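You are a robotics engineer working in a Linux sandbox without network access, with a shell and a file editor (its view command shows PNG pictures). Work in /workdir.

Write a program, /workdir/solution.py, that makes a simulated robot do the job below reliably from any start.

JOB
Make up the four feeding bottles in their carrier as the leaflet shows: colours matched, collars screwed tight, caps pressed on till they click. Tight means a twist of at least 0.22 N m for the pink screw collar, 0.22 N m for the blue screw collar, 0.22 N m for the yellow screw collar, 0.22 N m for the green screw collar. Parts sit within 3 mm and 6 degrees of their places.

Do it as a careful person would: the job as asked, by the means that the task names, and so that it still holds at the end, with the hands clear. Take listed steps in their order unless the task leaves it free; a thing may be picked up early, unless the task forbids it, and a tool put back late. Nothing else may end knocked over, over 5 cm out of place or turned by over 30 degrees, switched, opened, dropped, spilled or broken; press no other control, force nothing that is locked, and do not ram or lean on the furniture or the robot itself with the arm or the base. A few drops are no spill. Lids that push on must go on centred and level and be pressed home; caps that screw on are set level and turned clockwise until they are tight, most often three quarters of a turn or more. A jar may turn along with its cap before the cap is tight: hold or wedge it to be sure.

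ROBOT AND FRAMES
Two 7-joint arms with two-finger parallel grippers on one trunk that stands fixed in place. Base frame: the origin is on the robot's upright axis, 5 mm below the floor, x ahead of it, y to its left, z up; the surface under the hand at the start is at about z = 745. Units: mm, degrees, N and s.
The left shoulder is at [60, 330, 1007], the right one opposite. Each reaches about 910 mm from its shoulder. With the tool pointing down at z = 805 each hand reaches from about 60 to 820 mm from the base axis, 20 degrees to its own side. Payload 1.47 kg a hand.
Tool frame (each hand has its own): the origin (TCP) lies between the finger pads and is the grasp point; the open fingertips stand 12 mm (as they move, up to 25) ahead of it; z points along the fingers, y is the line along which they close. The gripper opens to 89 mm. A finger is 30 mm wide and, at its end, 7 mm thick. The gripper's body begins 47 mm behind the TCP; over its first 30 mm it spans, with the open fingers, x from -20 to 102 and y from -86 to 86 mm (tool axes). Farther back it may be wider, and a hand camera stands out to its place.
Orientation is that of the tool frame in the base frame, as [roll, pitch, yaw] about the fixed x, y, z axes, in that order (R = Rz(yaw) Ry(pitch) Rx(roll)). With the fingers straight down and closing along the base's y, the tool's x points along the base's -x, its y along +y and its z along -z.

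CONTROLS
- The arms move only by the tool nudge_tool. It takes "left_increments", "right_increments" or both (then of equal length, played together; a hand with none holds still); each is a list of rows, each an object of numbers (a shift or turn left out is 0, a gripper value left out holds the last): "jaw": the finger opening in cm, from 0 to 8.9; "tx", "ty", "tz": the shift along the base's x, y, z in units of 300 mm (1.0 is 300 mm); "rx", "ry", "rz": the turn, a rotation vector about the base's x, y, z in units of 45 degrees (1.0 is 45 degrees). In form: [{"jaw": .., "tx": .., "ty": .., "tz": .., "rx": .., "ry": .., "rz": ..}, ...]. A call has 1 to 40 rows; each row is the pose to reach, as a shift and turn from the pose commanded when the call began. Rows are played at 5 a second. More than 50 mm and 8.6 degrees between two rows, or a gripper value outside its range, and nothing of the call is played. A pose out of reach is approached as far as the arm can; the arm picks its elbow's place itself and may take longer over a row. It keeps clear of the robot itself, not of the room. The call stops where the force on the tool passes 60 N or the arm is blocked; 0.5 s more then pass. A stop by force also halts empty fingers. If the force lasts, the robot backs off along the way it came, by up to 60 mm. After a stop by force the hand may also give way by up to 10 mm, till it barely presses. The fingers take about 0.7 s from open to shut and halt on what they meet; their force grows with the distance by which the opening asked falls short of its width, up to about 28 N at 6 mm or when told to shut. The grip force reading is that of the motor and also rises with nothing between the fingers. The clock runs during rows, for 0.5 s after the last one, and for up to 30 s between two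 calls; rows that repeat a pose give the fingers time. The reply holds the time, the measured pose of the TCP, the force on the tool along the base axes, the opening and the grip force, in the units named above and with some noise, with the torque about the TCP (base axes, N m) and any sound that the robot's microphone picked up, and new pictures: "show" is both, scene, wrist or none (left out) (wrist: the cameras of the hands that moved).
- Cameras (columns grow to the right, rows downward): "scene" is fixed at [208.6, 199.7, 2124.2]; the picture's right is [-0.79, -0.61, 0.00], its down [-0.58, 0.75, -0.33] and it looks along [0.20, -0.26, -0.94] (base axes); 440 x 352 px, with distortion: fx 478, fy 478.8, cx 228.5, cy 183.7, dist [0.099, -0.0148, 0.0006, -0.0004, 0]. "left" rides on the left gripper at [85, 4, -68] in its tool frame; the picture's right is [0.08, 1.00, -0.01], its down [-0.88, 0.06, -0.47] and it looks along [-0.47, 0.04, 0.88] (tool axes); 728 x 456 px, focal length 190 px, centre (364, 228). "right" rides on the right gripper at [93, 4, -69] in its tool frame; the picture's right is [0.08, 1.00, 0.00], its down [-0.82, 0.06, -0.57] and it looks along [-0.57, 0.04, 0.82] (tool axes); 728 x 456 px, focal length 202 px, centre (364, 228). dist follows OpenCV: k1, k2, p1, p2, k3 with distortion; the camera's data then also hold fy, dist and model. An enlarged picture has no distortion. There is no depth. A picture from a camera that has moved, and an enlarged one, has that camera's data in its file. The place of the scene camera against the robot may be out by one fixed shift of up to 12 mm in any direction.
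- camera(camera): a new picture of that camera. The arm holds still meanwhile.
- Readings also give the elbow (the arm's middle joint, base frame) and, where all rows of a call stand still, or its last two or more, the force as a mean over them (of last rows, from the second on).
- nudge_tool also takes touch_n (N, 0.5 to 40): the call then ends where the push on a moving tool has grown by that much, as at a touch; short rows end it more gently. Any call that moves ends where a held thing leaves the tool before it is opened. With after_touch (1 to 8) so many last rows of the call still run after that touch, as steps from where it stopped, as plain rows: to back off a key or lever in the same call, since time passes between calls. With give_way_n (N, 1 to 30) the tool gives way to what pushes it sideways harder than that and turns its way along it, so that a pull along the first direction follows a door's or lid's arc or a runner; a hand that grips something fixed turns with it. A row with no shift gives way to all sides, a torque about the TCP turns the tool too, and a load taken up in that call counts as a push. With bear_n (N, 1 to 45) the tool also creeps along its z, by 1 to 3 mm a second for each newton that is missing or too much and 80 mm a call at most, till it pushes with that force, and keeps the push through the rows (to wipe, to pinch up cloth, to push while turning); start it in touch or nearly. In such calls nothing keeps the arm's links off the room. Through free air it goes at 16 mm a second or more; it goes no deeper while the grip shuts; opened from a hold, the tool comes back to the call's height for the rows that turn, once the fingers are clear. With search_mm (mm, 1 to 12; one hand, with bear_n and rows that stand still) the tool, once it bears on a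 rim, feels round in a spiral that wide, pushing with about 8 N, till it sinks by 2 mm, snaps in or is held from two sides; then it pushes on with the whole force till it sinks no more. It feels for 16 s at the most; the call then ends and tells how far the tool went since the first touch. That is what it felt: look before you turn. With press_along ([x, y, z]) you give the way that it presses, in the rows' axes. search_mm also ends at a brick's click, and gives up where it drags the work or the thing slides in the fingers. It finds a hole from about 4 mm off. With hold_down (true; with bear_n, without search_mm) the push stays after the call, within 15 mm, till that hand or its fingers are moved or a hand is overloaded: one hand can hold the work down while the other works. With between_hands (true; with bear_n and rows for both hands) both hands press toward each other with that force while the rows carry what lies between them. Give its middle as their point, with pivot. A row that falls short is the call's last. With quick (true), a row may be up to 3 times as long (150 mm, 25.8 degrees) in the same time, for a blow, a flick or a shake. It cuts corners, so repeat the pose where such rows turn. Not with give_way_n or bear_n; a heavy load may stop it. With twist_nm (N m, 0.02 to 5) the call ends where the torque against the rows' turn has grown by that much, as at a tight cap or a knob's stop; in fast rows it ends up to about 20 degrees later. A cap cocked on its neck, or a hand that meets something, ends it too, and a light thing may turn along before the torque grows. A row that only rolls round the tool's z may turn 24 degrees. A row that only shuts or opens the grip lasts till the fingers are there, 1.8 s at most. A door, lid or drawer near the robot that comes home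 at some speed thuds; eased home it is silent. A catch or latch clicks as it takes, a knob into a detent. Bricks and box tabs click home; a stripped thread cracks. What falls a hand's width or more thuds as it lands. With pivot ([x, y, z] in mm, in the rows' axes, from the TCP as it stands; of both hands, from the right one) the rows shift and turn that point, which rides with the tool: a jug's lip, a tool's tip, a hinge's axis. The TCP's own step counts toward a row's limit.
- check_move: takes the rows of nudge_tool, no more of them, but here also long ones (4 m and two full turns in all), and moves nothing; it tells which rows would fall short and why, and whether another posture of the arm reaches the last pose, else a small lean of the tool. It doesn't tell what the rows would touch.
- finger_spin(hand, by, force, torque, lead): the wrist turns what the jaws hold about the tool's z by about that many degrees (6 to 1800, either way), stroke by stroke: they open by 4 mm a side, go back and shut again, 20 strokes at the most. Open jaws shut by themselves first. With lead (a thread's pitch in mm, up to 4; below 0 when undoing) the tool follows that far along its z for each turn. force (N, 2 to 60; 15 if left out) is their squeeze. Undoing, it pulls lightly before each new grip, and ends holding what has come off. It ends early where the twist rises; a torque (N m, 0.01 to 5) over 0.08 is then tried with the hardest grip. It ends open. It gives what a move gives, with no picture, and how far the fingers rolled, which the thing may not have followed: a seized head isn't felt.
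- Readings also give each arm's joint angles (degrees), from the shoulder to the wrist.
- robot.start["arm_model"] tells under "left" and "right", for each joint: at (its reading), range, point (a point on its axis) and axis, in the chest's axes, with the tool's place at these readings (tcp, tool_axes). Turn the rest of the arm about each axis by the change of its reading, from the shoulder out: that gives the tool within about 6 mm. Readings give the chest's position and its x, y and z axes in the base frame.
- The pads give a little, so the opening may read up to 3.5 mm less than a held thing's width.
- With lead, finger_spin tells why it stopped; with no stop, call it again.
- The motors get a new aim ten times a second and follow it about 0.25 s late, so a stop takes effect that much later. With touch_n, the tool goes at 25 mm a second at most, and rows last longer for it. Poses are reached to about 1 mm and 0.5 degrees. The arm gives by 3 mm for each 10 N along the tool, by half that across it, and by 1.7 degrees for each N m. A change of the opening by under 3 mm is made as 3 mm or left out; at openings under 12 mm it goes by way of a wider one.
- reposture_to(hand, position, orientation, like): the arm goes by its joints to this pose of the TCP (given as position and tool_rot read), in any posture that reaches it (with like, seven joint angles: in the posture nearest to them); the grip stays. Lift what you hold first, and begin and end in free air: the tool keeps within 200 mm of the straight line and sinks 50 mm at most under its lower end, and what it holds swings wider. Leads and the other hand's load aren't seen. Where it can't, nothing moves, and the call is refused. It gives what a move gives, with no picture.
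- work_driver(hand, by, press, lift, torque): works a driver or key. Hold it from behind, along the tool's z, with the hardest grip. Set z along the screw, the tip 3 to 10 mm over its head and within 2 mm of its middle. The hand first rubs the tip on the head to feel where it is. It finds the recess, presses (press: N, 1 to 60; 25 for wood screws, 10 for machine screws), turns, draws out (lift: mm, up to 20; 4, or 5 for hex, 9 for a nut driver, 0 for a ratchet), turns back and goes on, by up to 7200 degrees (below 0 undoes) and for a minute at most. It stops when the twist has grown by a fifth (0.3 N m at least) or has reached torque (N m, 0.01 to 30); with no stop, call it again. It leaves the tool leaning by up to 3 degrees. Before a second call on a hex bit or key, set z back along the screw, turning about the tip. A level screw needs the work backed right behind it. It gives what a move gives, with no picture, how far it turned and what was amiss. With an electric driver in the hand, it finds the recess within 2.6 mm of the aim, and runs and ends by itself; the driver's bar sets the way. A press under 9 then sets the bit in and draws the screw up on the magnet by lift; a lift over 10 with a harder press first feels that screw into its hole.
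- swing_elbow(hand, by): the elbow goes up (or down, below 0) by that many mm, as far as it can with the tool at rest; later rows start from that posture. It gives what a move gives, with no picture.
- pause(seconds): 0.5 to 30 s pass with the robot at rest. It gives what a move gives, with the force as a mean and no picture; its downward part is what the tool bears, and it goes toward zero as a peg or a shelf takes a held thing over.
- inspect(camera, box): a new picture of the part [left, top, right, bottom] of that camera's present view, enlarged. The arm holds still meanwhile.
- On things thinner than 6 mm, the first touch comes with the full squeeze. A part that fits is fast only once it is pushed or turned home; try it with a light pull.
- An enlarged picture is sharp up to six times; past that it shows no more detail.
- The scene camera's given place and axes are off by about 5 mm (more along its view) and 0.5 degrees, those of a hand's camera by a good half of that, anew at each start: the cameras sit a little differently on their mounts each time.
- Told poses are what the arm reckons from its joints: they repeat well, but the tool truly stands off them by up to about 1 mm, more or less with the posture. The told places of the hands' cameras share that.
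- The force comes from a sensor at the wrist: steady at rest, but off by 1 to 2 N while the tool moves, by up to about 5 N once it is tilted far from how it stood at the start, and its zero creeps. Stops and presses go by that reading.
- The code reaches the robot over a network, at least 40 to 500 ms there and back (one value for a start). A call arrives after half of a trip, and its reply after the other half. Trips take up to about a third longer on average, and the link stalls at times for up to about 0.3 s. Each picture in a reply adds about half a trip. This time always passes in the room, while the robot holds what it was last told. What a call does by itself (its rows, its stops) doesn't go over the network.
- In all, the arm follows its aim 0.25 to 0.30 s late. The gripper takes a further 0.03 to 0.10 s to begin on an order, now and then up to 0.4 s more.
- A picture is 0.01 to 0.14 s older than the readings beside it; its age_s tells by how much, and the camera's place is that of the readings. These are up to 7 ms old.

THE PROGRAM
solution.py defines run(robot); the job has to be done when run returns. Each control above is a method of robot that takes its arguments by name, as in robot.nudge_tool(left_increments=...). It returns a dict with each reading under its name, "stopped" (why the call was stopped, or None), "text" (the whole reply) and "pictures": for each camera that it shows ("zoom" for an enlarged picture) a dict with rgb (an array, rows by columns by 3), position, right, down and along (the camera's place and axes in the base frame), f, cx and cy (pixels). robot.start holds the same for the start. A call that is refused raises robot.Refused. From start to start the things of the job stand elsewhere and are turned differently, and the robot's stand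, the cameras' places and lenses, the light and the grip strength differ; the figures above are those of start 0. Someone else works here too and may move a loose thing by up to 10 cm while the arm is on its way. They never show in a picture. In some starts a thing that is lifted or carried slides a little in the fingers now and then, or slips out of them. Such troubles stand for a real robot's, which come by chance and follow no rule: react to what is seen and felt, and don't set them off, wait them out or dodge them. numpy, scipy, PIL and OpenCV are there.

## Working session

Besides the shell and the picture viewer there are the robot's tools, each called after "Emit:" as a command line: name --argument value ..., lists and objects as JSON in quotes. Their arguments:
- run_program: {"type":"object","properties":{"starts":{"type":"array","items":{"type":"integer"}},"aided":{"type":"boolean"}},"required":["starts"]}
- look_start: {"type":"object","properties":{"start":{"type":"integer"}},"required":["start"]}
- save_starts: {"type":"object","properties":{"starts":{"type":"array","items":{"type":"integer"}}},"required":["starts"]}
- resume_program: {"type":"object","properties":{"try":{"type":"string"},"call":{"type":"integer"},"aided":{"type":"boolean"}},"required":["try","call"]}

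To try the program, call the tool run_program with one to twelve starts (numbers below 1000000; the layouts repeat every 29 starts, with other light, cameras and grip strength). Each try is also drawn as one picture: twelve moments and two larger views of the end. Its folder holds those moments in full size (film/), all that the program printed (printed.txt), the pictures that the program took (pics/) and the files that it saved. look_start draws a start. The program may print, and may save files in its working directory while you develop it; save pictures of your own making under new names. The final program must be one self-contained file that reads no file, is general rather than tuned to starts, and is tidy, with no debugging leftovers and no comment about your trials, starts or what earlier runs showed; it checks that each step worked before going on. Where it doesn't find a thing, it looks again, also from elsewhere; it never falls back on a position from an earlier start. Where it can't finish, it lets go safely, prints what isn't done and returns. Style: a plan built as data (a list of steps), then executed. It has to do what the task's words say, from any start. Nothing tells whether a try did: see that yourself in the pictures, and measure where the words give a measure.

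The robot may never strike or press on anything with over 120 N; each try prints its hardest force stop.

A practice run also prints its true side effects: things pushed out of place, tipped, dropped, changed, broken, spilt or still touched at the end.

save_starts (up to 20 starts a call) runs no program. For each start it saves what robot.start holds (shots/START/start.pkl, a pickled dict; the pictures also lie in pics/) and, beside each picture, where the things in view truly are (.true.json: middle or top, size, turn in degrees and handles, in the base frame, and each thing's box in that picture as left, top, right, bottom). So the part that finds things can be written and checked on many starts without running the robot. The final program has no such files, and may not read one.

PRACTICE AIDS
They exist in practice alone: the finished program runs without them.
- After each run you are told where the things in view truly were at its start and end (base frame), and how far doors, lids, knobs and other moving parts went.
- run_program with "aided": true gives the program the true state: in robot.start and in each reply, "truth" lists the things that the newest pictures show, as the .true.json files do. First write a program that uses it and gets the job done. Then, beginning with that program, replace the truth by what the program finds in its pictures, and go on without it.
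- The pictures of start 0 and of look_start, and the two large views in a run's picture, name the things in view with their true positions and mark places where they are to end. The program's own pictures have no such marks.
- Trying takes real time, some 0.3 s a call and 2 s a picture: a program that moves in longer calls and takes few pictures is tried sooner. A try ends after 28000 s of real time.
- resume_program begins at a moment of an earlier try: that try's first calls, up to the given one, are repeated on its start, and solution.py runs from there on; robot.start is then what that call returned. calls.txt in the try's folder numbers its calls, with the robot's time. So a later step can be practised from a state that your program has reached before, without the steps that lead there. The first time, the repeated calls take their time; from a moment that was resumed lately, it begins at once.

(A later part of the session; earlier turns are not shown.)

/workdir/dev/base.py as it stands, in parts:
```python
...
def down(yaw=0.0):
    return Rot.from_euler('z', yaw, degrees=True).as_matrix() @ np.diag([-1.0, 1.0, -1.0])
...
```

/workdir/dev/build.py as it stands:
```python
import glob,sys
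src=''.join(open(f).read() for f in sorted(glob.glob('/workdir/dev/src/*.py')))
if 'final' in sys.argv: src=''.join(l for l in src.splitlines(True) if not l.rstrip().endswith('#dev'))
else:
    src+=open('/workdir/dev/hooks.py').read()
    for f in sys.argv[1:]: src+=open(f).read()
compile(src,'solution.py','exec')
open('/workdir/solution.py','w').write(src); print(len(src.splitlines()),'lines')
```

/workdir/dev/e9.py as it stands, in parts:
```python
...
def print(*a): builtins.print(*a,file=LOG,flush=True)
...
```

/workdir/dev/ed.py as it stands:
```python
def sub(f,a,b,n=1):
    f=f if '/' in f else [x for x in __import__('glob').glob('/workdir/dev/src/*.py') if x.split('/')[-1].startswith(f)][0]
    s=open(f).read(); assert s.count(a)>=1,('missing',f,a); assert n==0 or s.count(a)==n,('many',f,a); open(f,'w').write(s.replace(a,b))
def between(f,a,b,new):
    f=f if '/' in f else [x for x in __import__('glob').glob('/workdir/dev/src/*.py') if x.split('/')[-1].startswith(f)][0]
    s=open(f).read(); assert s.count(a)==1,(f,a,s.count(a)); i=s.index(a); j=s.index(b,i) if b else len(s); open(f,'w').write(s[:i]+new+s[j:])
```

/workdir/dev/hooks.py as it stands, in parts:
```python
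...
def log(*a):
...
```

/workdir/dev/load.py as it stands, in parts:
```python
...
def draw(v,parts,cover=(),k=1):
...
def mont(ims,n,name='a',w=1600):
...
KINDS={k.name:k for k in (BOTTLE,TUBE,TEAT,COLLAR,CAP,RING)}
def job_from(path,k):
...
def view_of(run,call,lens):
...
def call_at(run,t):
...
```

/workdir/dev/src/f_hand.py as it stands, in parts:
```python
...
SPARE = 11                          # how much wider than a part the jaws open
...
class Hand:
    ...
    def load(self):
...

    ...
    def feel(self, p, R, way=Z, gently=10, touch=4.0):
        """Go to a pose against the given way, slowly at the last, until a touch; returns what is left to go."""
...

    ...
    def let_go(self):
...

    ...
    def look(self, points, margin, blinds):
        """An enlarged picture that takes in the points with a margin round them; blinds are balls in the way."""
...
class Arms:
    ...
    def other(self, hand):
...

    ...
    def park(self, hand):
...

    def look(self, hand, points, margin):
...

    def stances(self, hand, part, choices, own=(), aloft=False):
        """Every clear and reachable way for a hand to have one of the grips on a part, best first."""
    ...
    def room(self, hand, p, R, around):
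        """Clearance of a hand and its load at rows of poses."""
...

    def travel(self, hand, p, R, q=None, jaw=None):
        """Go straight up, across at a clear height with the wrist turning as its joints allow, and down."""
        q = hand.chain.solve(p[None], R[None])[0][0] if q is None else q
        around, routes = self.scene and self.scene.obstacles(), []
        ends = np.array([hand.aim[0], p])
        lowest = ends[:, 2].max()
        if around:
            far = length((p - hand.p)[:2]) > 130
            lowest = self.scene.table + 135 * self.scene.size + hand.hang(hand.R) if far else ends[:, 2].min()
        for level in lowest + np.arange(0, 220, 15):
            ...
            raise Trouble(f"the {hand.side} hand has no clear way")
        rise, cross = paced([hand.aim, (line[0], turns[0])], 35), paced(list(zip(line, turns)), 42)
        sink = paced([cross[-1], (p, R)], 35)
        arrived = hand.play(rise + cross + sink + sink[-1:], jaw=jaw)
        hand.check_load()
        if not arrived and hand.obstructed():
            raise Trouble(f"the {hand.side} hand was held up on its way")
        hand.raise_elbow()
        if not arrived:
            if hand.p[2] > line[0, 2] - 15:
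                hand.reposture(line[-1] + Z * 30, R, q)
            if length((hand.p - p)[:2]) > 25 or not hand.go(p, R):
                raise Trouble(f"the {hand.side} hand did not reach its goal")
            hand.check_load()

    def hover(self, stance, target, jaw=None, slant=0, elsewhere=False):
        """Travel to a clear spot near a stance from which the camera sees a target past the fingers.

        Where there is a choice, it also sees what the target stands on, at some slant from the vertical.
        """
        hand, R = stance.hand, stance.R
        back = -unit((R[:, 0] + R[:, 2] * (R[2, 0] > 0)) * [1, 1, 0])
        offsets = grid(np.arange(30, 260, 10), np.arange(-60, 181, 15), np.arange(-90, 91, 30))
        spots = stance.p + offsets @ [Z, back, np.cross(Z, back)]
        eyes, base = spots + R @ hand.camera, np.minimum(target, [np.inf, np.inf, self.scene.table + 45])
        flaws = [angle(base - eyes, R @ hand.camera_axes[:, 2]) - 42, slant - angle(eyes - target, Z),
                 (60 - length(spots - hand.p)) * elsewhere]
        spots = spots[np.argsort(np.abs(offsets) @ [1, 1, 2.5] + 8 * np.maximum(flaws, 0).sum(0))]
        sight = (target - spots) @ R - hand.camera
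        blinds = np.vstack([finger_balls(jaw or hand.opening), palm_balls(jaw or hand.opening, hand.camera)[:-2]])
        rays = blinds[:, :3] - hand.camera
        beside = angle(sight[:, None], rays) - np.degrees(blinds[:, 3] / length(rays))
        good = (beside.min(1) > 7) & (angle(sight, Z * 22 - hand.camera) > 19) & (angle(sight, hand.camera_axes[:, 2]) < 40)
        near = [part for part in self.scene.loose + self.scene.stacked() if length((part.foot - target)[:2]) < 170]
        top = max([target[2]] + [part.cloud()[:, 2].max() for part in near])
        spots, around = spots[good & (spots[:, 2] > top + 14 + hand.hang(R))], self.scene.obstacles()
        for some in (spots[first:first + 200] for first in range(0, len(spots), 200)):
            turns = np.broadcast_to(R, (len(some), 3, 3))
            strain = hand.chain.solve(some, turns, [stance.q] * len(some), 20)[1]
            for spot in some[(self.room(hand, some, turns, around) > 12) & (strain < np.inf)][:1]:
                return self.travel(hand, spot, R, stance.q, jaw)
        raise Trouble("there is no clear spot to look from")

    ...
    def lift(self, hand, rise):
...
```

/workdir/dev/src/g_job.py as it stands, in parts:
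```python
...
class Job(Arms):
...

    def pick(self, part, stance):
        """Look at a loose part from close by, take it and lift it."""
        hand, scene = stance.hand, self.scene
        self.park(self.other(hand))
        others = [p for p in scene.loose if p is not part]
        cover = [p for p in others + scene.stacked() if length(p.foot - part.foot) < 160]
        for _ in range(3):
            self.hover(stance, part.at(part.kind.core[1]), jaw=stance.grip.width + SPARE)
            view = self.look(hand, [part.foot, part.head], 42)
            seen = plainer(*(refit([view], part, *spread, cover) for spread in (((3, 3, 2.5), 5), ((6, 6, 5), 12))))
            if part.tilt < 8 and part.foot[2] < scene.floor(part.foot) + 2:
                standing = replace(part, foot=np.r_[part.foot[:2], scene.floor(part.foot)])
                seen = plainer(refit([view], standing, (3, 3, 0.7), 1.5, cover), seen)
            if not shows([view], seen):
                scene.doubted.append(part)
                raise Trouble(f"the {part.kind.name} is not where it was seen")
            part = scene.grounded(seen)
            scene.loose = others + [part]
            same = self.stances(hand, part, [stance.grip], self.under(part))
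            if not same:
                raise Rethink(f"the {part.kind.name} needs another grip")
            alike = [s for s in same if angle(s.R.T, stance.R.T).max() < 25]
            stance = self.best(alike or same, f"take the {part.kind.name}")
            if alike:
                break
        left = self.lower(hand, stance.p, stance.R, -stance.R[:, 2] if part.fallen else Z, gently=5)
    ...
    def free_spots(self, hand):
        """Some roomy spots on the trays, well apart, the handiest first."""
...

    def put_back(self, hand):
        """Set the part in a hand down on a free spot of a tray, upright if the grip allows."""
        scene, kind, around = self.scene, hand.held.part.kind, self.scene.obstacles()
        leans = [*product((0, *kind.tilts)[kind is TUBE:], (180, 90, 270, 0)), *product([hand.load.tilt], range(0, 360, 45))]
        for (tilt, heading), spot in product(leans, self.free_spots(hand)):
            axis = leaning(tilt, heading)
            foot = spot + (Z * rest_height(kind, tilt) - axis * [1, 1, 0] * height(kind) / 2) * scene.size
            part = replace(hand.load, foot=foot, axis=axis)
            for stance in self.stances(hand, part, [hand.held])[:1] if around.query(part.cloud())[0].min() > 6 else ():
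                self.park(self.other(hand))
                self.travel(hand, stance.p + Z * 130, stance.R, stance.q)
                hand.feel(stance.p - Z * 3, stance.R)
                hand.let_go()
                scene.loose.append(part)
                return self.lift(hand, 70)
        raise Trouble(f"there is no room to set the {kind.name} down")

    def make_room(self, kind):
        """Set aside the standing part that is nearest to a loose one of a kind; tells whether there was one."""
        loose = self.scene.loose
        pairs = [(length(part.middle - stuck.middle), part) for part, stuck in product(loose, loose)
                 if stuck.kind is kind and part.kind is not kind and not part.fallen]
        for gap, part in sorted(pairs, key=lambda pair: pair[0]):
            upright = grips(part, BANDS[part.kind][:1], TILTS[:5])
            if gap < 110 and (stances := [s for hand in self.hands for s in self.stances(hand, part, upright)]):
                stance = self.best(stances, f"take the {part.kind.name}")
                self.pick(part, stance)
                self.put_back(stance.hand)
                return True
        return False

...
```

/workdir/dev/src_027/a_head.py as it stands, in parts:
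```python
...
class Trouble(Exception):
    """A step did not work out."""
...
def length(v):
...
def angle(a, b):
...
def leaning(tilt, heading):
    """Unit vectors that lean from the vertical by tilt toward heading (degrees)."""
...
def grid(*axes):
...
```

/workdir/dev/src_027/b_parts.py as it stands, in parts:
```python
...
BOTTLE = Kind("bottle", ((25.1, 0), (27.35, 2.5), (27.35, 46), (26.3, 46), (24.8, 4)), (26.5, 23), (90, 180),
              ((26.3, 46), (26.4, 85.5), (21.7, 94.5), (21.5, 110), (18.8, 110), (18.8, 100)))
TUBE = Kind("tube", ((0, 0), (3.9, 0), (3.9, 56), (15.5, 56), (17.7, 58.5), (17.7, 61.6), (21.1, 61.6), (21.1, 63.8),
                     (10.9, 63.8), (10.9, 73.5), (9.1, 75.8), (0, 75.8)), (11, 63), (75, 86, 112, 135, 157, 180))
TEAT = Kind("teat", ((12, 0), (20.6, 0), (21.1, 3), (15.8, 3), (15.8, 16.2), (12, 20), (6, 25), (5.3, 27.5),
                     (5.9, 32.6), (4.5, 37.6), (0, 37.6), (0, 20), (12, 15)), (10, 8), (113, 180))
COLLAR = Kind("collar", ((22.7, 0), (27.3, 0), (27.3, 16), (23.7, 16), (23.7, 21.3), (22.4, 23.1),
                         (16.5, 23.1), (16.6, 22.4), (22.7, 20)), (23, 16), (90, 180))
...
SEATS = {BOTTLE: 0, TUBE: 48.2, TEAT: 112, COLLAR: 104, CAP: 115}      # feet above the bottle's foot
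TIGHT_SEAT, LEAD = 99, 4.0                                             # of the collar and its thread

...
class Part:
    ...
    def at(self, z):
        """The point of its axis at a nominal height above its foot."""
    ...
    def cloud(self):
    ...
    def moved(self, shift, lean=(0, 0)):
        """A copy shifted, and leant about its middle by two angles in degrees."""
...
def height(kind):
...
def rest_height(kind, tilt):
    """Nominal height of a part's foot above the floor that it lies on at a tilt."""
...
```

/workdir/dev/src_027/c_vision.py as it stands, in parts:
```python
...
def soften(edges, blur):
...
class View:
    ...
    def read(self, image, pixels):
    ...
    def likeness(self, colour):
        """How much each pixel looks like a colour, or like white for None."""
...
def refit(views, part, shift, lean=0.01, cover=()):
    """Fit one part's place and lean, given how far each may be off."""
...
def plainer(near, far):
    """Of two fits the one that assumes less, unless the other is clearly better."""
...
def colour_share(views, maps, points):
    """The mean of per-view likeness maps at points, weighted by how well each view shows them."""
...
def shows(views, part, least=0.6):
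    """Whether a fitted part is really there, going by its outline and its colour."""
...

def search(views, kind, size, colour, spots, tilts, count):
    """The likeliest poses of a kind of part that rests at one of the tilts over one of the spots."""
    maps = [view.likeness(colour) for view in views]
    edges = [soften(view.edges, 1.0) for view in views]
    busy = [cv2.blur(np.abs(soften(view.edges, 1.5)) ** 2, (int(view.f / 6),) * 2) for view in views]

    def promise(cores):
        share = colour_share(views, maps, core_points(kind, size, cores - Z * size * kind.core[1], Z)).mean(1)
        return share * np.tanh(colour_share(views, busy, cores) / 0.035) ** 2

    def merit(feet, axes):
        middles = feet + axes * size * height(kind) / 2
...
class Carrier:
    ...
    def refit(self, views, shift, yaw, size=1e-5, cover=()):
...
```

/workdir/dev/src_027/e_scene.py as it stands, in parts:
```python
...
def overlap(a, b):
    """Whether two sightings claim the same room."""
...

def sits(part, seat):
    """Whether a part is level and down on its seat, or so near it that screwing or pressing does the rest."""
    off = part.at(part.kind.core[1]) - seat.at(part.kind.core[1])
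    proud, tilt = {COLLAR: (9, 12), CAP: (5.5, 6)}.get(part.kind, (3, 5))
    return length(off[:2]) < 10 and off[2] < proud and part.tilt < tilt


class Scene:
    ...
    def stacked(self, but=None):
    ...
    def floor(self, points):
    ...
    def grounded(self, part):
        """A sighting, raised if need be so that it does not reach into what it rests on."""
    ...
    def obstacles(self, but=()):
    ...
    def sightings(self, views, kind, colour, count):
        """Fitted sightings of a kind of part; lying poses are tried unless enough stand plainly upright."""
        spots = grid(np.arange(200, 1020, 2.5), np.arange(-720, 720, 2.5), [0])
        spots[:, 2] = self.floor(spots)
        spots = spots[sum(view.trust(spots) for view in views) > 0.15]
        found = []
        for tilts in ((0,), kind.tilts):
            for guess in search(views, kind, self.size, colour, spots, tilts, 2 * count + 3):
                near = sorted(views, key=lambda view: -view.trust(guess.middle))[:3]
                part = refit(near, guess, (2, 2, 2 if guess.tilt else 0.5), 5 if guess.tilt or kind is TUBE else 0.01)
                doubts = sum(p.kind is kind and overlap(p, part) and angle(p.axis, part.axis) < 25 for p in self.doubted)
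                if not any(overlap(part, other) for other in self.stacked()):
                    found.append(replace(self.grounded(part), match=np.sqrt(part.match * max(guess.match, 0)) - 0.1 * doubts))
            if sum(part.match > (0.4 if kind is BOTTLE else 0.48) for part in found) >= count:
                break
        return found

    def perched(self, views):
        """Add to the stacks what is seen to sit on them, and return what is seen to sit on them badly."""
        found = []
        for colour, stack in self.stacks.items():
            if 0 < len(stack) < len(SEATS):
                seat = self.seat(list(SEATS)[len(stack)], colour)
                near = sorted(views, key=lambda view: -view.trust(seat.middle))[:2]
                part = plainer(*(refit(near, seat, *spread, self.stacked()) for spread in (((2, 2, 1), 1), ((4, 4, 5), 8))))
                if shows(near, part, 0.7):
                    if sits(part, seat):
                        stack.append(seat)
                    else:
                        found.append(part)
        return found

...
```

```bash
cd /workdir && cat > /tmp/e1.py <<'E'
exec(open('dev/ed.py').read())
sub('c','''def search(views, kind, size, colour, spots, tilts, count):''','''def search(views, kind, size, colour, spots, tilts, count, blur=1.0):''')
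sub('c','''edges = [soften(view.edges, 1.0) for view in views]''','''edges = [soften(view.edges, blur) for view in views]''')
sub('e','''    def perched(self, views):''','''    def scrutinise(self, views, part, cover):
        """The best fit to close pictures of all the ways in which a part might lie or lean near a sighting."""
        spots = part.middle + grid(*[np.arange(-25, 26, 2.5)] * 2, [0])
        spots[:, 2] = self.floor(spots)
        blur = views[0].f / length(views[0].eye - part.middle)
        guesses = search(views, part.kind, self.size, part.colour, spots, range(0, 181, 12), 14, blur)
        return max((refit(views, guess, (2, 2, 3), 5, cover) for guess in guesses), key=lambda part: part.match)

    def perched(self, views):''')
E
python3 /tmp/e1.py
cat > dev/scr.py <<'E'
exec(open('/workdir/dev/load.py').read())
ims=[]
for run,k,s,t,kind,col in [('029_start47',47,21,1399.5,COLLAR,'yellow'),('029_start47',47,24,1814,COLLAR,'yellow'),('029_start47',47,25,1908.2,COLLAR,'yellow'),('029_start47',47,22,1602.9,COLLAR,'blue'),('029_start37',37,10,665.4,BOTTLE,'green')]+[('029_start29',29,None,t,TEAT,'latex') for t in (1025,1114)]:
    L=open(f'/workdir/runs/{run}/log.txt').read().splitlines()
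    s=[int(l.split()[2]) for l in L if 'STEP' in l and float(l.split()[0])<t][-1]
    j=job_from(f'/workdir/runs/{run}/s{s:02d}.pkl',k)
    ch=[l for l in L if 'choice' in l and float(l.split()[0])<t][-1]
    foot=np.array(ch.split('[')[1].split(']')[0].split(),float); h=j.hands['right' in ch]
    part=min((p for p in j.scene.loose if p.kind is kind),key=lambda p:length(p.foot-foot))
    v=view_of(run,call_at(run,t),h.lens)
    cover=[p for p in j.scene.loose+j.scene.stacked() if p is not part and length(p.foot-part.foot)<160]
    t0=time.time(); r=j.scene.scrutinise([v],part,cover)
    print(run,t,part.middle,'%.0f'%part.tilt,'->',r.middle,'%.0f %.2f'%(r.tilt,r.match),'cpu %.1f'%(time.time()-t0))
    ims.append(cv2.resize(draw(v,[r],cover,2),(500,500),interpolation=cv2.INTER_AREA))
mont(ims,4,w=2000)
E
python3 dev/scr.py
```

```text
029_start47 1399.5 [288.02 438.78 752.31] 176 -> [286.21 438.81 751.38] 0 0.71 cpu 1.4
029_start47 1814 [495.84 -89.94 750.9 ] 0 -> [495.28 -89.47 752.23] 180 0.72 cpu 1.4
029_start47 1908.2 [ 457.89 -103.54  751.2 ] 0 -> [ 458.26 -104.29  752.39] 180 0.73 cpu 1.4
029_start47 1602.9 [ 379.21 -155.27  752.01] 0 -> [ 378.59 -154.92  758.44] 17 0.70 cpu 1.4
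029_start37 665.4 [ 647.26 -171.59  796.74] 0 -> [ 647.49 -171.59  800.71] 10 0.71 cpu 1.6
029_start29 1025 [495.01 129.97 770.13] 0 -> [484.84 134.46 779.39] 41 0.73 cpu 1.3
029_start29 1114 [488.66 130.91 770.15] 175 -> [470.92 136.78 768.9 ] 131 0.49 cpu 1.3
```

View /workdir/pics/a.png

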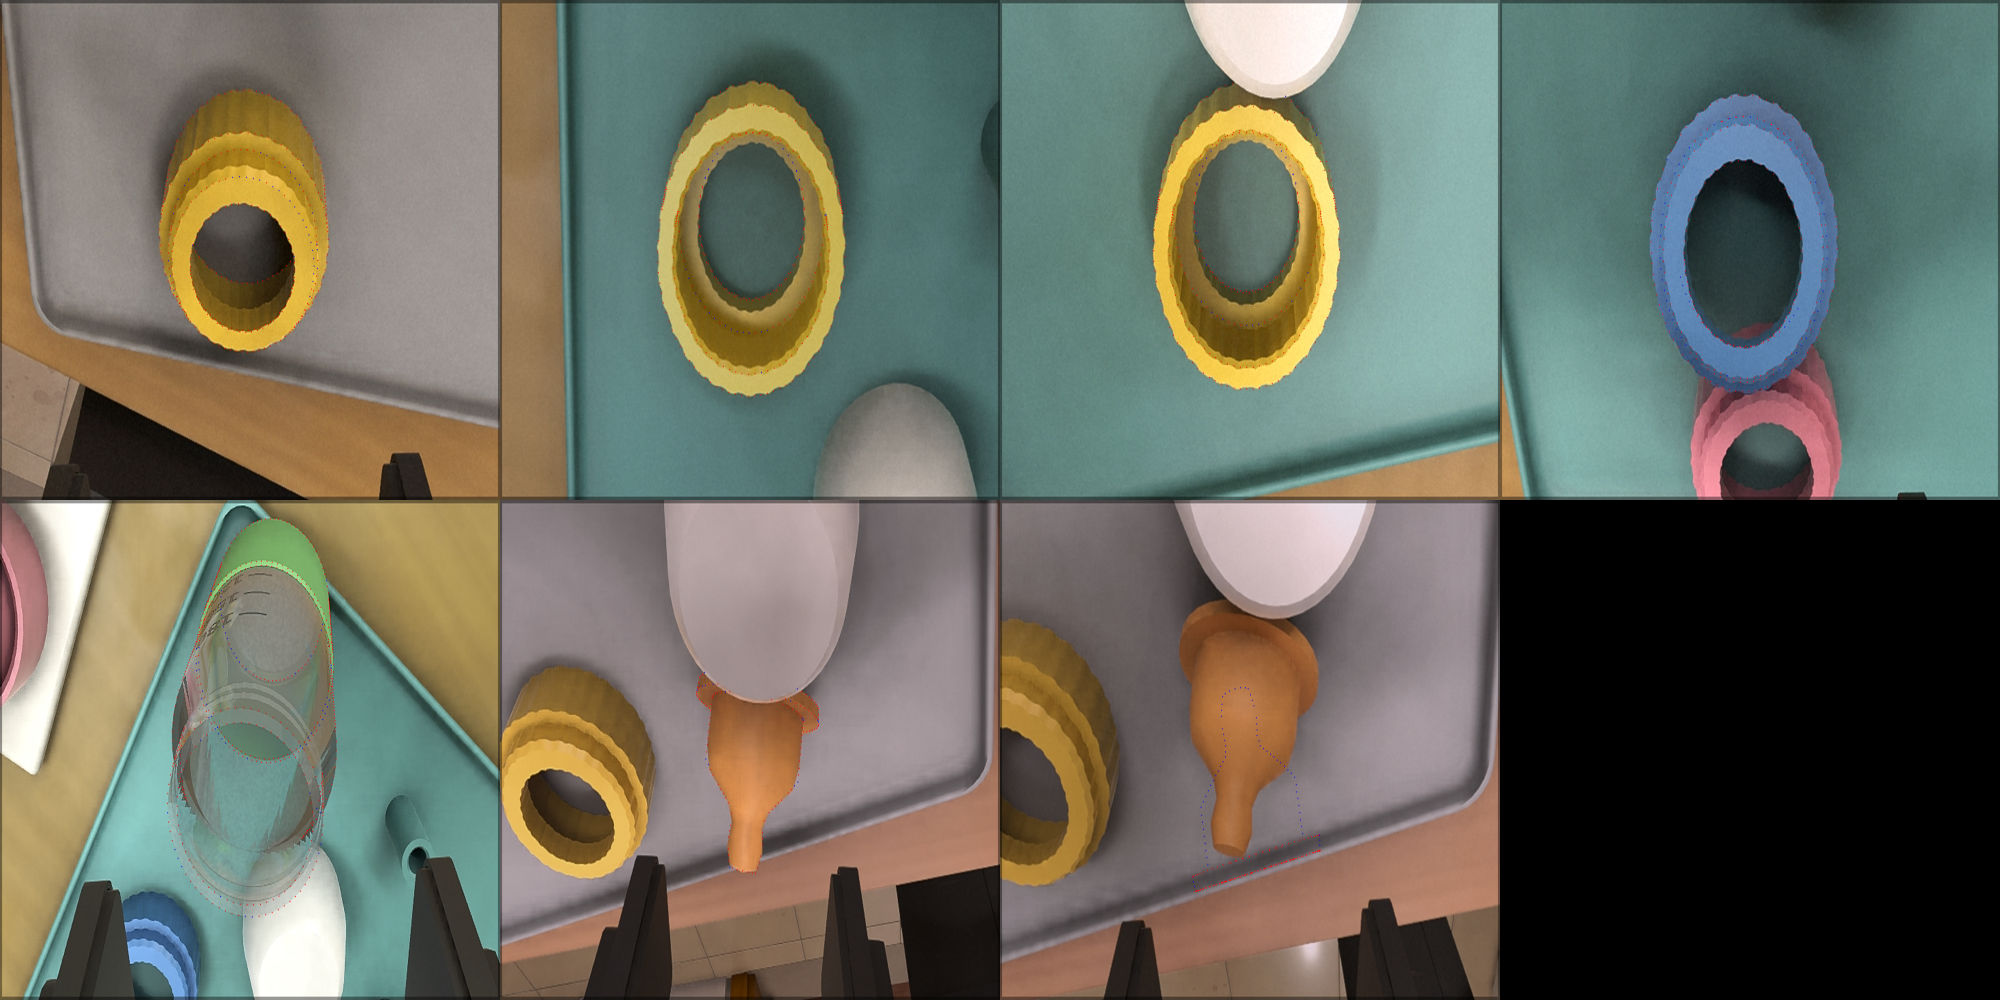

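```bash
cd /workdir && cat > dev/scr2.py <<'E'
exec(open('/workdir/dev/load.py').read())
ims=[]
for run,k,s,t,kind,col in [('029_start29',29,None,t,TEAT,'latex') for t in (1025,1114)]:
    L=open(f'/workdir/runs/{run}/log.txt').read().splitlines()
    s=[int(l.split()[2]) for l in L if 'STEP' in l and float(l.split()[0])<t][-1]
    j=job_from(f'/workdir/runs/{run}/s{s:02d}.pkl',k)
    ch=[l for l in L if 'choice' in l and float(l.split()[0])<t][-1]
    foot=np.array(ch.split('[')[1].split(']')[0].split(),float); h=j.hands['right' in ch]
    part=min((p for p in j.scene.loose if p.kind is kind),key=lambda p:length(p.foot-foot))
    v=view_of(run,call_at(run,t),h.lens)
    cover=[p for p in j.scene.loose+j.scene.stacked() if p is not part and length(p.foot-part.foot)<160]
    spots = part.middle + grid(*[np.arange(-25, 26, 2.5)] * 2, [0]); spots[:,2]=j.scene.floor(spots)
    print(v.rgb.shape,v.f/length(v.eye-part.middle),spots[0])
    for b in (1,1.6):
      for g in search([v],kind,j.scene.size,col,spots,range(0,181,12),8,b*v.f/length(v.eye-part.middle)):
        r=refit([v],g,(2,2,3),5,cover); r2=refit([v],g,(4,4,4),8,cover)
        print(b,g.middle,g.axis,'%.3f'%g.match,r.middle,'%.0f %.2f'%(r.tilt,r.match),r2.middle,'%.0f %.2f'%(r2.tilt,r2.match))
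E
python3 dev/scr2.py
```

```text
(456, 728, 3) 3.9929697264075696 [470.01 104.97 749.8 ]
1 [485.25 134.47 779.48] [-0.63  0.39  0.67] 0.190 [484.84 134.46 779.39] 41 0.73 [484.68 134.53 779.2 ] 40 0.75
1 [478.41 139.04 766.75] [ 0.73  0.14 -0.67] 0.168 [477.83 138.69 768.22] 136 0.41 [477.78 138.62 768.15] 136 0.40
1 [469.92 135.34 770.38] [-0.88  0.47 -0.1 ] 0.143 [470.81 135.14 767.74] 97 0.21 [470.85 135.29 768.53] 101 0.22
1 [476.21 130.08 763.95] [ 0.1  -0.86 -0.5 ] 0.141 [475.94 131.48 765.82] 117 0.12 [480.56 132.12 761.25] 113 0.18
1 [474.27 137.24 773.93] [-0.06  0.2   0.98] 0.140 [474.31 137.89 772.46] 10 0.26 [474.   138.08 772.22] 10 0.26
1 [478.55 143.   778.88] [0.53 0.26 0.81] 0.135 [478.8  143.34 778.56] 34 0.12 [477.23 142.41 779.41] 27 0.16
1 [492.   116.56 776.84] [ 0.61 -0.73  0.31] 0.129 [492.74 117.92 777.23] 73 0.23 [494.58 117.3  773.41] 64 0.23
1 [481.77 119.97 768.8 ] [ 0.59  0.   -0.81] 0.128 [480.75 120.1  771.67] 139 0.56 [480.28 120.44 771.29] 139 0.56
1.6 [478.41 139.04 766.75] [ 0.73  0.14 -0.67] 0.159 [477.83 138.69 768.22] 136 0.41 [477.78 138.62 768.15] 136 0.40
1.6 [484.1  135.29 778.79] [-0.73  0.46  0.5 ] 0.149 [483.52 135.07 778.01] 54 0.50 [483.18 135.16 777.73] 53 0.51
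1.6 [469.92 135.34 770.38] [-0.88  0.47 -0.1 ] 0.124 [470.81 135.14 767.74] 97 0.21 [470.85 135.29 768.53] 101 0.22
1.6 [481.77 119.97 768.8 ] [ 0.59  0.   -0.81] 0.122 [480.75 120.1  771.67] 139 0.56 [480.28 120.44 771.29] 139 0.56
1.6 [470.58 138.87 773.93] [-0.17  0.12  0.98] 0.119 [470.49 139.3  773.15] 14 0.22 [470.31 139.38 772.86] 14 0.23
1.6 [478.55 143.   778.88] [0.53 0.26 0.81] 0.118 [478.8  143.34 778.56] 34 0.12 [477.23 142.41 779.41] 27 0.16
1.6 [480.52 129.22 765.96] [-0.17 -0.94 -0.31] 0.107 [482.47 129.75 763.03] 111 0.21 [483.59 129.23 763.85] 111 0.26
1.6 [478.41 154.04 766.75] [ 0.73  0.14 -0.67] 0.105 [477.64 153.73 768.48] 137 0.34 [477.46 153.67 768.36] 137 0.36
(456, 728, 3) 4.4354219051461214 [463.66 105.91 749.8 ]
1 [484.55 135.64 777.  ] [-0.36  0.19  0.91] 0.221 [484.58 135.91 778.84] 31 0.43 [484.85 135.9  779.23] 38 0.67
1 [472.06 136.84 766.75] [ 0.73 -0.14 -0.67] 0.203 [470.92 136.78 768.9 ] 131 0.49 [470.37 136.85 768.25] 131 0.61
1 [489.13 131.26 776.84] [-0.83  0.47  0.31] 0.171 [490.07 130.5  776.  ] 72 0.17 [491.01 130.21 776.92] 69 0.23
1 [492.35 130.54 777.  ] [ 0.32 -0.25  0.91] 0.153 [492.34 130.93 777.63] 27 0.24 [490.31 130.98 775.97] 27 0.26
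1 [489.86 130.04 765.96] [ 0.1  -0.95 -0.31] 0.149 [488.92 128.91 766.31] 105 0.23 [488.61 128.79 766.73] 105 0.21
1 [472.06 151.84 766.75] [ 0.73 -0.14 -0.67] 0.146 [471.   152.87 769.21] 131 0.48 [470.32 153.53 768.47] 131 0.50
1 [498.36 136.97 773.89] [0.84 0.53 0.1 ] 0.137 [499.45 138.14 773.19] 84 0.23 [499.12 137.76 774.83] 79 0.23
1 [484.55 133.14 770.03] [-0.36  0.19 -0.91] 0.135 [484.2  132.67 769.24] 155 0.17 [487.73 134.68 770.84] 154 0.14
1.6 [472.21 138.41 766.75] [ 0.74  0.   -0.67] 0.206 [470.97 138.35 768.99] 131 0.49 [470.33 137.93 768.27] 131 0.49
1.6 [483.02 137.12 778.88] [-0.49  0.32  0.81] 0.191 [484.8  135.94 779.1 ] 38 0.68 [484.92 135.9  779.35] 39 0.69
1.6 [472.21 153.41 766.75] [ 0.74  0.   -0.67] 0.152 [471.   153.64 769.22] 131 0.49 [470.17 153.73 768.33] 131 0.49
1.6 [489.13 131.26 776.84] [-0.83  0.47  0.31] 0.140 [490.07 130.5  776.  ] 72 0.17 [491.01 130.21 776.92] 69 0.23
1.6 [488.1  134.81 773.93] [0.17 0.12 0.98] 0.139 [488.3  133.71 773.85] 12 0.28 [489.9  134.01 776.91] 12 0.30
1.6 [489.86 130.04 765.96] [ 0.1  -0.95 -0.31] 0.129 [488.92 128.91 766.31] 105 0.23 [488.61 128.79 766.73] 105 0.21
1.6 [484.55 133.14 770.03] [-0.36  0.19 -0.91] 0.123 [484.2  132.67 769.24] 155 0.17 [487.73 134.68 770.84] 154 0.14
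1.6 [480.5  124.97 777.  ] [-0.28 -0.3   0.91] 0.112 [479.95 126.1  776.75] 23 0.20 [479.82 126.9  779.45] 21 0.26
```

```bash
cd /workdir && cat > /tmp/e1.py <<'E'
exec(open('dev/ed.py').read())
between('e','''    def scrutinise(self, views, part, cover):''','''    def perched(self, views):''','''    def scrutinise(self, views, part, cover):
        """The best fit to close pictures of all the ways in which a part might lie or lean near a sighting."""
        def merit(seen):
            opaque = replace(seen, kind=replace(seen.kind, clear=()))
            return seen.match * np.sqrt(colour_share(views, maps, opaque.cloud()).mean())

        maps = [view.likeness(part.colour) for view in views]
        spots = part.middle + grid(*[np.arange(-25, 26, 2.5)] * 2, [0])
        spots[:, 2] = self.floor(spots)
        blur = views[0].f / length(views[0].eye - part.middle)
        guesses = search(views, part.kind, self.size, part.colour, spots, range(0, 181, 12), 14, blur)
        return max((refit(views, guess, (4, 4, 4), 8, cover) for guess in guesses), key=merit)

''')
E
python3 /tmp/e1.py; python3 dev/scr.py
cat > dev/scr3.py <<'E'
exec(open('/workdir/dev/load.py').read())
import re
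for run in sys.argv[1:]:
    k=int(run.split('start')[1]); L=open(f'/workdir/runs/{run}/log.txt').read().splitlines(); out=[]
    for i,ch in enumerate(L):
        if ' choice ' not in ch: continue
        s=int([l for l in L[:i] if 'STEP' in l][-1].split()[2])
        sh=[l for l in L[i:] if ' shows ' in l][0]; t=float(sh.split()[0]); kind=KINDS[sh.split()[2]]
        j=job_from(f'/workdir/runs/{run}/s{s:02d}.pkl',k)
        foot=np.array(ch.split('[')[1].split(']')[0].split(),float); h=j.hands['right' in ch]
        part=min((p for p in j.scene.loose if p.kind is kind),key=lambda p:length(p.foot-foot))
        v=view_of(run,call_at(run,t),h.lens)
        cover=[p for p in j.scene.loose+j.scene.stacked() if p is not part and length(p.foot-part.foot)<160]
        r=j.scene.scrutinise([v],part,cover); f=np.array(sh.split('[')[1].split(']')[0].split(),float)
        m=float(sh.split('match')[1].split()[0])
        out.append('%s %.2f/%.2f'%(kind.name[:2],m,r.match)+(' !(%.0f,%.0f)'%(length(r.foot-f),r.tilt) if length(r.foot-f)>3 or r.tilt>6 else ''))
    print(run,'; '.join(out))
E
python3 dev/scr3.py 027_start45 027_start49 027_start50 027_start51 & python3 dev/scr3.py 027_start53 027_start54 027_start55 027_start56; wait
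```

```text
029_start47 1399.5 [288.02 438.78 752.31] 176 -> [286.25 438.83 751.44] 0 0.71 cpu 1.6
029_start47 1814 [495.84 -89.94 750.9 ] 0 -> [495.29 -89.44 752.31] 180 0.73 cpu 1.5
029_start47 1908.2 [ 457.89 -103.54  751.2 ] 0 -> [ 458.29 -104.36  752.59] 180 0.73 cpu 1.6
029_start47 1602.9 [ 379.21 -155.27  752.01] 0 -> [ 378.58 -154.85  758.49] 17 0.69 cpu 1.6
029_start37 665.4 [ 647.26 -171.59  796.74] 0 -> [ 647.49 -171.6   800.7 ] 10 0.71 cpu 1.8
029_start29 1025 [495.01 129.97 770.13] 0 -> [484.68 134.53 779.2 ] 40 0.75 cpu 1.5
029_start29 1114 [488.66 130.91 770.15] 175 -> [484.85 135.9  779.23] 38 0.67 cpu 1.4
027_start53 bo 0.68/0.68; bo 0.68/0.69; bo 0.69/0.69; bo 0.71/0.72; bo 0.69/0.69; tu 0.85/0.85 !(0,75); tu 0.77/0.78; tu 0.77/0.76; tu 0.77/0.77; te 0.81/0.81; te 0.76/0.76; te 0.84/0.84; te 0.85/0.86; co 0.72/0.72; co 0.79/0.80; co 0.72/0.72; co 0.79/0.79; ca 0.78/0.82; ca 0.92/0.92; ca 0.90/0.91; ca 0.76/0.78
027_start54 bo 0.73/0.73; bo 0.58/0.59; bo 0.75/0.75; bo 0.66/0.66; tu 0.90/0.90 !(0,75); tu 0.64/0.65; tu 0.81/0.82; tu 0.76/0.79; te 0.84/0.84; te 0.83/0.84; te 0.82/0.83; te 0.87/0.88; co 0.70/0.71; co 0.79/0.79; co 0.78/0.78; co 0.67/0.68; ca 0.84/0.88; ca 0.77/0.80; ca 0.80/0.83; ca 0.83/0.89
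027_start55 bo 0.61/0.62; bo 0.67/0.67; bo 0.65/0.65; bo 0.68/0.69; tu 0.79/0.79 !(0,75); tu 0.77/0.72; tu 0.74/0.75; tu 0.76/0.78; te 0.75/0.75; te 0.85/0.85; te 0.79/0.79; te 0.82/0.81; co 0.73/0.73; co 0.76/0.77; co 0.75/0.77; co 0.75/0.74; co 0.80/0.81; ca 0.83/0.85; ca 0.84/0.87; ca 0.78/0.82; ca 0.81/0.86
027_start56 bo 0.71/0.71; bo 0.73/0.73; bo 0.65/0.65; bo 0.68/0.68; tu 0.77/0.76 !(0,71); tu 0.87/0.88; tu 0.74/0.73; tu 0.78/0.77; te 0.75/0.75; te 0.80/0.80; te 0.76/0.76; te 0.81/0.81; co 0.80/0.80; co 0.78/0.79; co 0.75/0.75; co 0.73/0.74; ca 0.85/0.88; ca 0.82/0.86; ca 0.76/0.80; ca 0.01/0.90 !(31,0); ca 0.84/0.85
027_start45 bo 0.54/0.40 !(64,104); bo 0.62/0.40 !(78,124); bo 0.74/0.74; bo 0.61/0.61; tu 0.83/0.83 !(0,84); tu 0.82/0.82 !(0,75); tu 0.89/0.89; tu 0.91/0.90; te 0.74/0.74; te 0.88/0.89; te 0.81/0.81; te 0.77/0.78; co 0.67/0.66; co 0.83/0.83; co 0.79/0.79; co 0.71/0.71; ca 0.90/0.93; ca 0.92/0.93; ca 0.82/0.82; ca 0.88/0.91
027_start49 bo 0.62/0.54 !(11,8); bo 0.68/0.68; bo 0.72/0.72; bo 0.55/0.55; tu 0.83/0.83 !(1,71); tu 0.09/0.41 !(70,154); tu 0.81/0.81 !(0,180); tu 0.91/0.91; tu 0.84/0.81; te 0.77/0.77; te 0.71/0.71; te 0.78/0.79; te 0.69/0.69; co 0.69/0.69; co 0.75/0.76; co 0.75/0.75; co 0.69/0.70; ca 0.78/0.81; ca 0.73/0.74; ca 0.81/0.81; ca 0.80/0.82
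027_start50 bo 0.61/0.62; bo 0.64/0.64; bo 0.63/0.63; bo 0.74/0.74; tu 0.91/0.91 !(0,75); tu 0.89/0.85 !(1,78); tu 0.77/0.79; tu 0.71/0.72; te 0.81/0.82; te 0.78/0.79; te 0.83/0.83; te 0.79/0.80; te 0.80/0.81; te 0.79/0.81; co 0.66/0.66; co 0.66/0.67; co 0.69/0.71; co 0.70/0.71; ca 0.80/0.86; ca 0.77/0.77; ca 0.77/0.82; ca 0.91/0.91
027_start51 bo 0.56/0.56; bo 0.65/0.65; bo 0.73/0.73; bo 0.76/0.76; tu 0.88/0.88 !(0,75); tu 0.79/0.40 !(18,85); tu 0.66/0.67; tu 0.78/0.80; te 0.73/0.75; te 0.82/0.82; te 0.84/0.84; te 0.84/0.84; te 0.82/0.82; te 0.69/0.70; co 0.74/0.75; co 0.79/0.80; co 0.69/0.69; co 0.70/0.70; ca 0.89/0.90; ca 0.77/0.81; ca 0.75/0.78; ca 0.84/0.85
```

```bash
cd /workdir && awk '$1>1660 && $1<1760' runs/029_start42/log.txt | grep -v "snug\|stroke\|unsteady\|stock" | cut -c1-330 | head -40
```

```text
1661.8 shows collar green [391.2 397.4 743.4] tilt 0.1 match 0.76 colour 0.75
1668.6 grasp collar width 51.5 opening 52.0 force 27.5
1678.4 load [0.7 0.3 0.6] lean 0.4 0.71 0.70
1678.4 shows collar green [386.3   2.8 906.8] tilt 0.5 match 0.71 colour 0.84
1680.0 carrier [466.5 -16.2 739.3] -24.8 0.72
1680.0 shows teat latex [408.5 -36.8 854.4] tilt 0.0 match 0.75 colour 0.92
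1686.5    short left [408.4 -36.1 872.5] [408.7 -36.3 874.3] 0.12
1686.5 placed collar left 1.1 [ 0.3 -0.2  1.1] [0.2 0.2 0.5]
1692.1 top collar green [ 0.3 -0.   1.2] tilt 0.1
1692.1 shows collar green [408.8 -36.8 848.1] tilt 0.1 match 0.73 colour 0.78
1692.1 STEP 26 screw on the collars 0 cpu 303
1692.1 twist green 2.23 right [ 0.9 -0.5 -0.1] [399.3 -31.5 806.4] [ 79.1  41.7  -5.9 120.1 -73.8  88.2 161.2] turner tilt 0.00 12
1717.4    told left ['left hand out of reach, approached as far as the arm can: row 16 (row 16: the arm would meet the other arm; short by 9.0 mm and 1.0 degrees)']
1717.4    short left [385.5 -17.5 938.3] [391.1  -9.4 940.4] 1.12
1719.1    told left ['left hand out of reach, approached as far as the arm can: row 1 (row 1: the arm would meet the other arm; short by 10.0 mm and 1.0 degrees)']
1719.1    short left [385.5 -17.5 938.3] [390.5 -10.  940.6] 1.12
1719.1 TROUBLE screw on the collars the left hand did not reach its goal
```

```bash
cd /workdir && cat > /tmp/e1.py <<'E'
exec(open('dev/ed.py').read())
sub('f','''    def travel(self, hand, p, R, q=None, jaw=None):
        """Go straight up, across at a clear height with the wrist turning as its joints allow, and down."""''','''    def travel(self, hand, p, R, q=None, jaw=None, near_enough=0):
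        """Go straight up, across at a clear height with the wrist turning as its joints allow, and down."""''')
sub('f','''        if not arrived:
            if hand.p[2] > line[0, 2] - 15:''','''        if not arrived and (length(hand.p - p) > near_enough or angle(hand.R.T, R.T).max() > 3):
            if hand.p[2] > line[0, 2] - 15:''')
sub('f','''return self.travel(hand, spot, R, stance.q, jaw)''','''return self.travel(hand, spot, R, stance.q, jaw, near_enough=25)''')
sub('e','''def sits(part, seat):''','''def distinct(parts):
    """The best of each set of sightings that claim the same room."""
    return [part for part in parts if not any(overlap(part, rival) and rival.match > part.match for rival in parts)]


def sits(part, seat):''')
sub('e','''        """Fitted sightings of a kind of part; lying poses are tried unless enough stand plainly upright."""''','''        """Fitted sightings of a kind of part: upright ones, and while these are too few, lying and then propped ones."""''')
sub('e','''        for tilts in ((0,), kind.tilts):
''','''        for tilts, plain in (((0,), 0.4 if kind is BOTTLE else 0.48), (kind.tilts, 0.31), (PROPPED, 0)):
''')
sub('e','''            if sum(part.match > (0.4 if kind is BOTTLE else 0.48) for part in found) >= count:''','''            if sum(part.match > plain for part in distinct(found)) >= count:''')
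sub('b','''TIGHT_SEAT, LEAD =''','''PROPPED = (10, 22, 40, 60, 80, 100, 145, 165)                           # tilts of a part that leans on something
TIGHT_SEAT, LEAD =''')
between('g','''    def pick(self, part, stance):''','''            scene.loose = others + [part]''','''    def sight_loose(self, part, stance):
        """Look at a loose part from close by; if it does not show plainly, look from elsewhere too and fit it anew."""
        hand, scene, jaw = stance.hand, self.scene, stance.grip.width + SPARE
        cover = [p for p in scene.loose + scene.stacked() if p is not part and length(p.foot - part.foot) < 160]
        self.hover(stance, part.at(part.kind.core[1]), jaw)
        views = [self.look(hand, [part.foot, part.head], 42)]
        seen = plainer(*(refit(views, part, *spread, cover) for spread in (((3, 3, 2.5), 5), ((6, 6, 5), 12))))
        if part.tilt < 8 and part.foot[2] < scene.floor(part.foot) + 2:
            standing = replace(part, foot=np.r_[part.foot[:2], scene.floor(part.foot)])
            seen = plainer(refit(views, standing, (3, 3, 0.7), 1.5, cover), seen)
        if seen.match < 0.58:
            self.hover(stance, part.at(part.kind.core[1]), jaw, slant=22, elsewhere=True)
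            views.append(self.look(hand, [part.foot, part.head], 55))
            seen, rival = refit(views, seen, (2, 2, 2), 3, cover), scene.scrutinise(views, part, cover)
            log("scrutiny", seen.middle, seen.tilt, seen.match, rival.middle, rival.tilt, rival.match)  #dev
            seen = plainer(seen, rival) if rival.match > 0.48 else seen
        if not shows(views, seen):
            scene.doubted.append(part)
            raise Trouble(f"the {part.kind.name} is not where it was seen")
        return scene.grounded(seen)

    def pick(self, part, stance):
        """Look at a loose part, take it and lift it."""
        hand, scene = stance.hand, self.scene
        self.park(self.other(hand))
        others = [p for p in scene.loose if p is not part]
        for _ in range(3):
            part = self.sight_loose(part, stance)
''')
between('g','''    def put_back(self, hand):''','''    def make_room(self, kind):''','''    def put_back(self, hand):
        """Set the part in a hand down on a free spot of a tray, upright if the grip allows.

        Where the fingers stand out below the part, they go down till they touch and let it sink the rest.
        """
        scene, kind, around, spots = self.scene, hand.held.part.kind, self.scene.obstacles(), self.free_spots(hand)
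        leans = [*product((0, *kind.tilts)[kind is TUBE:], (180, 90, 270, 0)),
                 *product((hand.load.tilt, angle(hand.held.part.axis, -Z)), range(0, 360, 45))]
        for (tilt, heading), rise, spot in [*product(leans, (0, 7), spots), *product(leans, [22], spots)]:
            axis = leaning(tilt, heading)
            foot = spot + (Z * rest_height(kind, tilt) - axis * [1, 1, 0] * height(kind) / 2) * scene.size
            part = replace(hand.load, foot=foot, axis=axis)
            if around.query(part.cloud())[0].min() < 6:
                continue
            for stance in self.stances(hand, part.moved(Z * rise), [hand.held])[:1]:
                self.park(self.other(hand))
                self.travel(hand, stance.p + Z * 130, stance.R, stance.q)
                hand.feel(stance.p - Z * (rise + 3), stance.R, gently=rise + 15)
                hand.let_go()
                scene.loose.append(part)
                return self.lift(hand, 70)
        raise Trouble(f"there is no room to set the {kind.name} down")

''')
E
python3 /tmp/e1.py && python3 dev/build.py && sed -n '/def pick/,/def sight_load/p' dev/src/g_job.py; cat dev/dry.sh; grep -n "inspect\|pause" runs/029_start47/calls.txt | awk '$2>1290 && $2<1302' | head; grep -n "" runs/029_start47/calls.txt | awk '$2>1288 && $2<1302' | cut -c1-150;  grep "DROP" runs/029_start29/log.txt runs/029_start37/log.txt
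```

```text
2006 lines
    def pick(self, part, stance):
        """Look at a loose part, take it and lift it."""
        hand, scene = stance.hand, self.scene
        self.park(self.other(hand))
        others = [p for p in scene.loose if p is not part]
        for _ in range(3):
            part = self.sight_loose(part, stance)
            scene.loose = others + [part]
            same = self.stances(hand, part, [stance.grip], self.under(part))
            if not same:
                raise Rethink(f"the {part.kind.name} needs another grip")
            alike = [s for s in same if angle(s.R.T, stance.R.T).max() < 25]
            stance = self.best(alike or same, f"take the {part.kind.name}")
            if alike:
                break
        left = self.lower(hand, stance.p, stance.R, -stance.R[:, 2] if part.fallen else Z, gently=5)
        if left > 2.5:
            raise Trouble(f"the fingers met something beside the {part.kind.name}")
        self.grasp(hand, part, stance.grip)
        scene.loose = others
        self.lift(hand, 85)

    def sight_load(self, hand):
export OMP_NUM_THREADS=1
timeout 560 python3 dev/dry.py $1 > /tmp/d1.txt 2>&1 & timeout 560 python3 dev/dry.py $2 > /tmp/d2.txt 2>&1; wait
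cat /tmp/d1.txt /tmp/d2.txt | awk '!($2=="choice" && $3<2.5) && !($2=="twist" && $4<3.5) && $2!="press"' | cut -c1-170
514:514 1294.0 s pause
511:511 1288.1 s nudge_tool
512:512 1290.5 s nudge_tool
513:513 1292.1 s nudge_tool
514:514 1294.0 s pause
515:515 1295.5 s nudge_tool
516:516 1297.3 s nudge_tool
517:517 1298.8 s nudge_tool
518:518 1300.6 s nudge_tool
runs/029_start29/log.txt: 206.3 DROP bottle
runs/029_start29/log.txt: 797.2 DROP teat
runs/029_start37/log.txt: 243.2 DROP bottle
runs/029_start37/log.txt: 979.1 DROP teat
runs/029_start37/log.txt:1347.0 DROP collar
runs/029_start37/log.txt:1979.7 DROP cap
```

```bash
cd /workdir && python3 dev/build.py && grep -n "def scrutinise\|def sight_loose\|def distinct\|near_enough\|PROPPED" solution.py; sed -n '/def put_back/,/def make_room/p' dev/src/g_job.py | head -30; ls dev; for k in 29 37; do awk -v k=$k '($2>203 && $2<216 && k==29) || ($2>241 && $2<252 && k==37) || ($2>795 && $2<806 && k==29)' runs/029_start$k/calls.txt; echo; done
```

```text
2006 lines
104:PROPPED = (10, 22, 40, 60, 80, 100, 145, 165)                           # tilts of a part that leans on something
694:def distinct(parts):
794:        for tilts, plain in (((0,), 0.4 if kind is BOTTLE else 0.48), (kind.tilts, 0.31), (PROPPED, 0)):
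805:    def scrutinise(self, views, part, cover):
1173:    def travel(self, hand, p, R, q=None, jaw=None, near_enough=0):
1199:        if not arrived and (length(hand.p - p) > near_enough or angle(hand.R.T, R.T).max() > 3):
1231:                return self.travel(hand, spot, R, stance.q, jaw, near_enough=25)
1448:    def sight_loose(self, part, stance):
    def put_back(self, hand):
        """Set the part in a hand down on a free spot of a tray, upright if the grip allows.

        Where the fingers stand out below the part, they go down till they touch and let it sink the rest.
        """
        scene, kind, around, spots = self.scene, hand.held.part.kind, self.scene.obstacles(), self.free_spots(hand)
        leans = [*product((0, *kind.tilts)[kind is TUBE:], (180, 90, 270, 0)),
                 *product((hand.load.tilt, angle(hand.held.part.axis, -Z)), range(0, 360, 45))]
        for (tilt, heading), rise, spot in [*product(leans, (0, 7), spots), *product(leans, [22], spots)]:
            axis = leaning(tilt, heading)
            foot = spot + (Z * rest_height(kind, tilt) - axis * [1, 1, 0] * height(kind) / 2) * scene.size
            part = replace(hand.load, foot=foot, axis=axis)
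            if around.query(part.cloud())[0].min() < 6:
                continue
            for stance in self.stances(hand, part.moved(Z * rise), [hand.held])[:1]:
                self.park(self.other(hand))
                self.travel(hand, stance.p + Z * 130, stance.R, stance.q)
                hand.feel(stance.p - Z * (rise + 3), stance.R, gently=rise + 15)
                hand.let_go()
                scene.loose.append(part)
                return self.lift(hand, 70)
        raise Trouble(f"there is no room to set the {kind.name} down")

    def make_room(self, kind):
base.py
build.py
c1.py
dry.py
dry.sh
dry2.py
dry3.py
e1.py
e2.py
e3.py
e4.py
e5.py
e6.py
e7.py
e8.py
e9.py
ed.py
f1.py
g1.py
g2.py
good_024.py
good_027.py
hooks.py
kin.py
load.py
mont.py
p0.py
rect.py
scenes
scr.py
scr2.py
scr3.py
shows.py
src
src_024
src_027
stress.py
sum.sh
survey.py
t1.py
trays.py
v1.py
v2.py
v3.py
v4.py
v5.py
v6.py
v7.py
v8.py
why.py
71 204.8 s nudge_tool
72 206.3 s nudge_tool
73 207.4 s nudge_tool
74 209.1 s pause
75 210.2 s nudge_tool
76 211.7 s nudge_tool
77 212.8 s nudge_tool
78 214.5 s nudge_tool
331 795.1 s nudge_tool
332 797.2 s nudge_tool
333 798.5 s nudge_tool
334 800.2 s pause
335 801.3 s nudge_tool
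336 802.8 s nudge_tool
337 803.9 s nudge_tool
338 805.4 s nudge_tool

91 241.9 s nudge_tool
92 243.2 s nudge_tool
93 244.2 s nudge_tool
94 245.8 s pause
95 246.8 s nudge_tool
96 248.2 s nudge_tool
97 249.2 s nudge_tool
98 250.6 s nudge_tool
```

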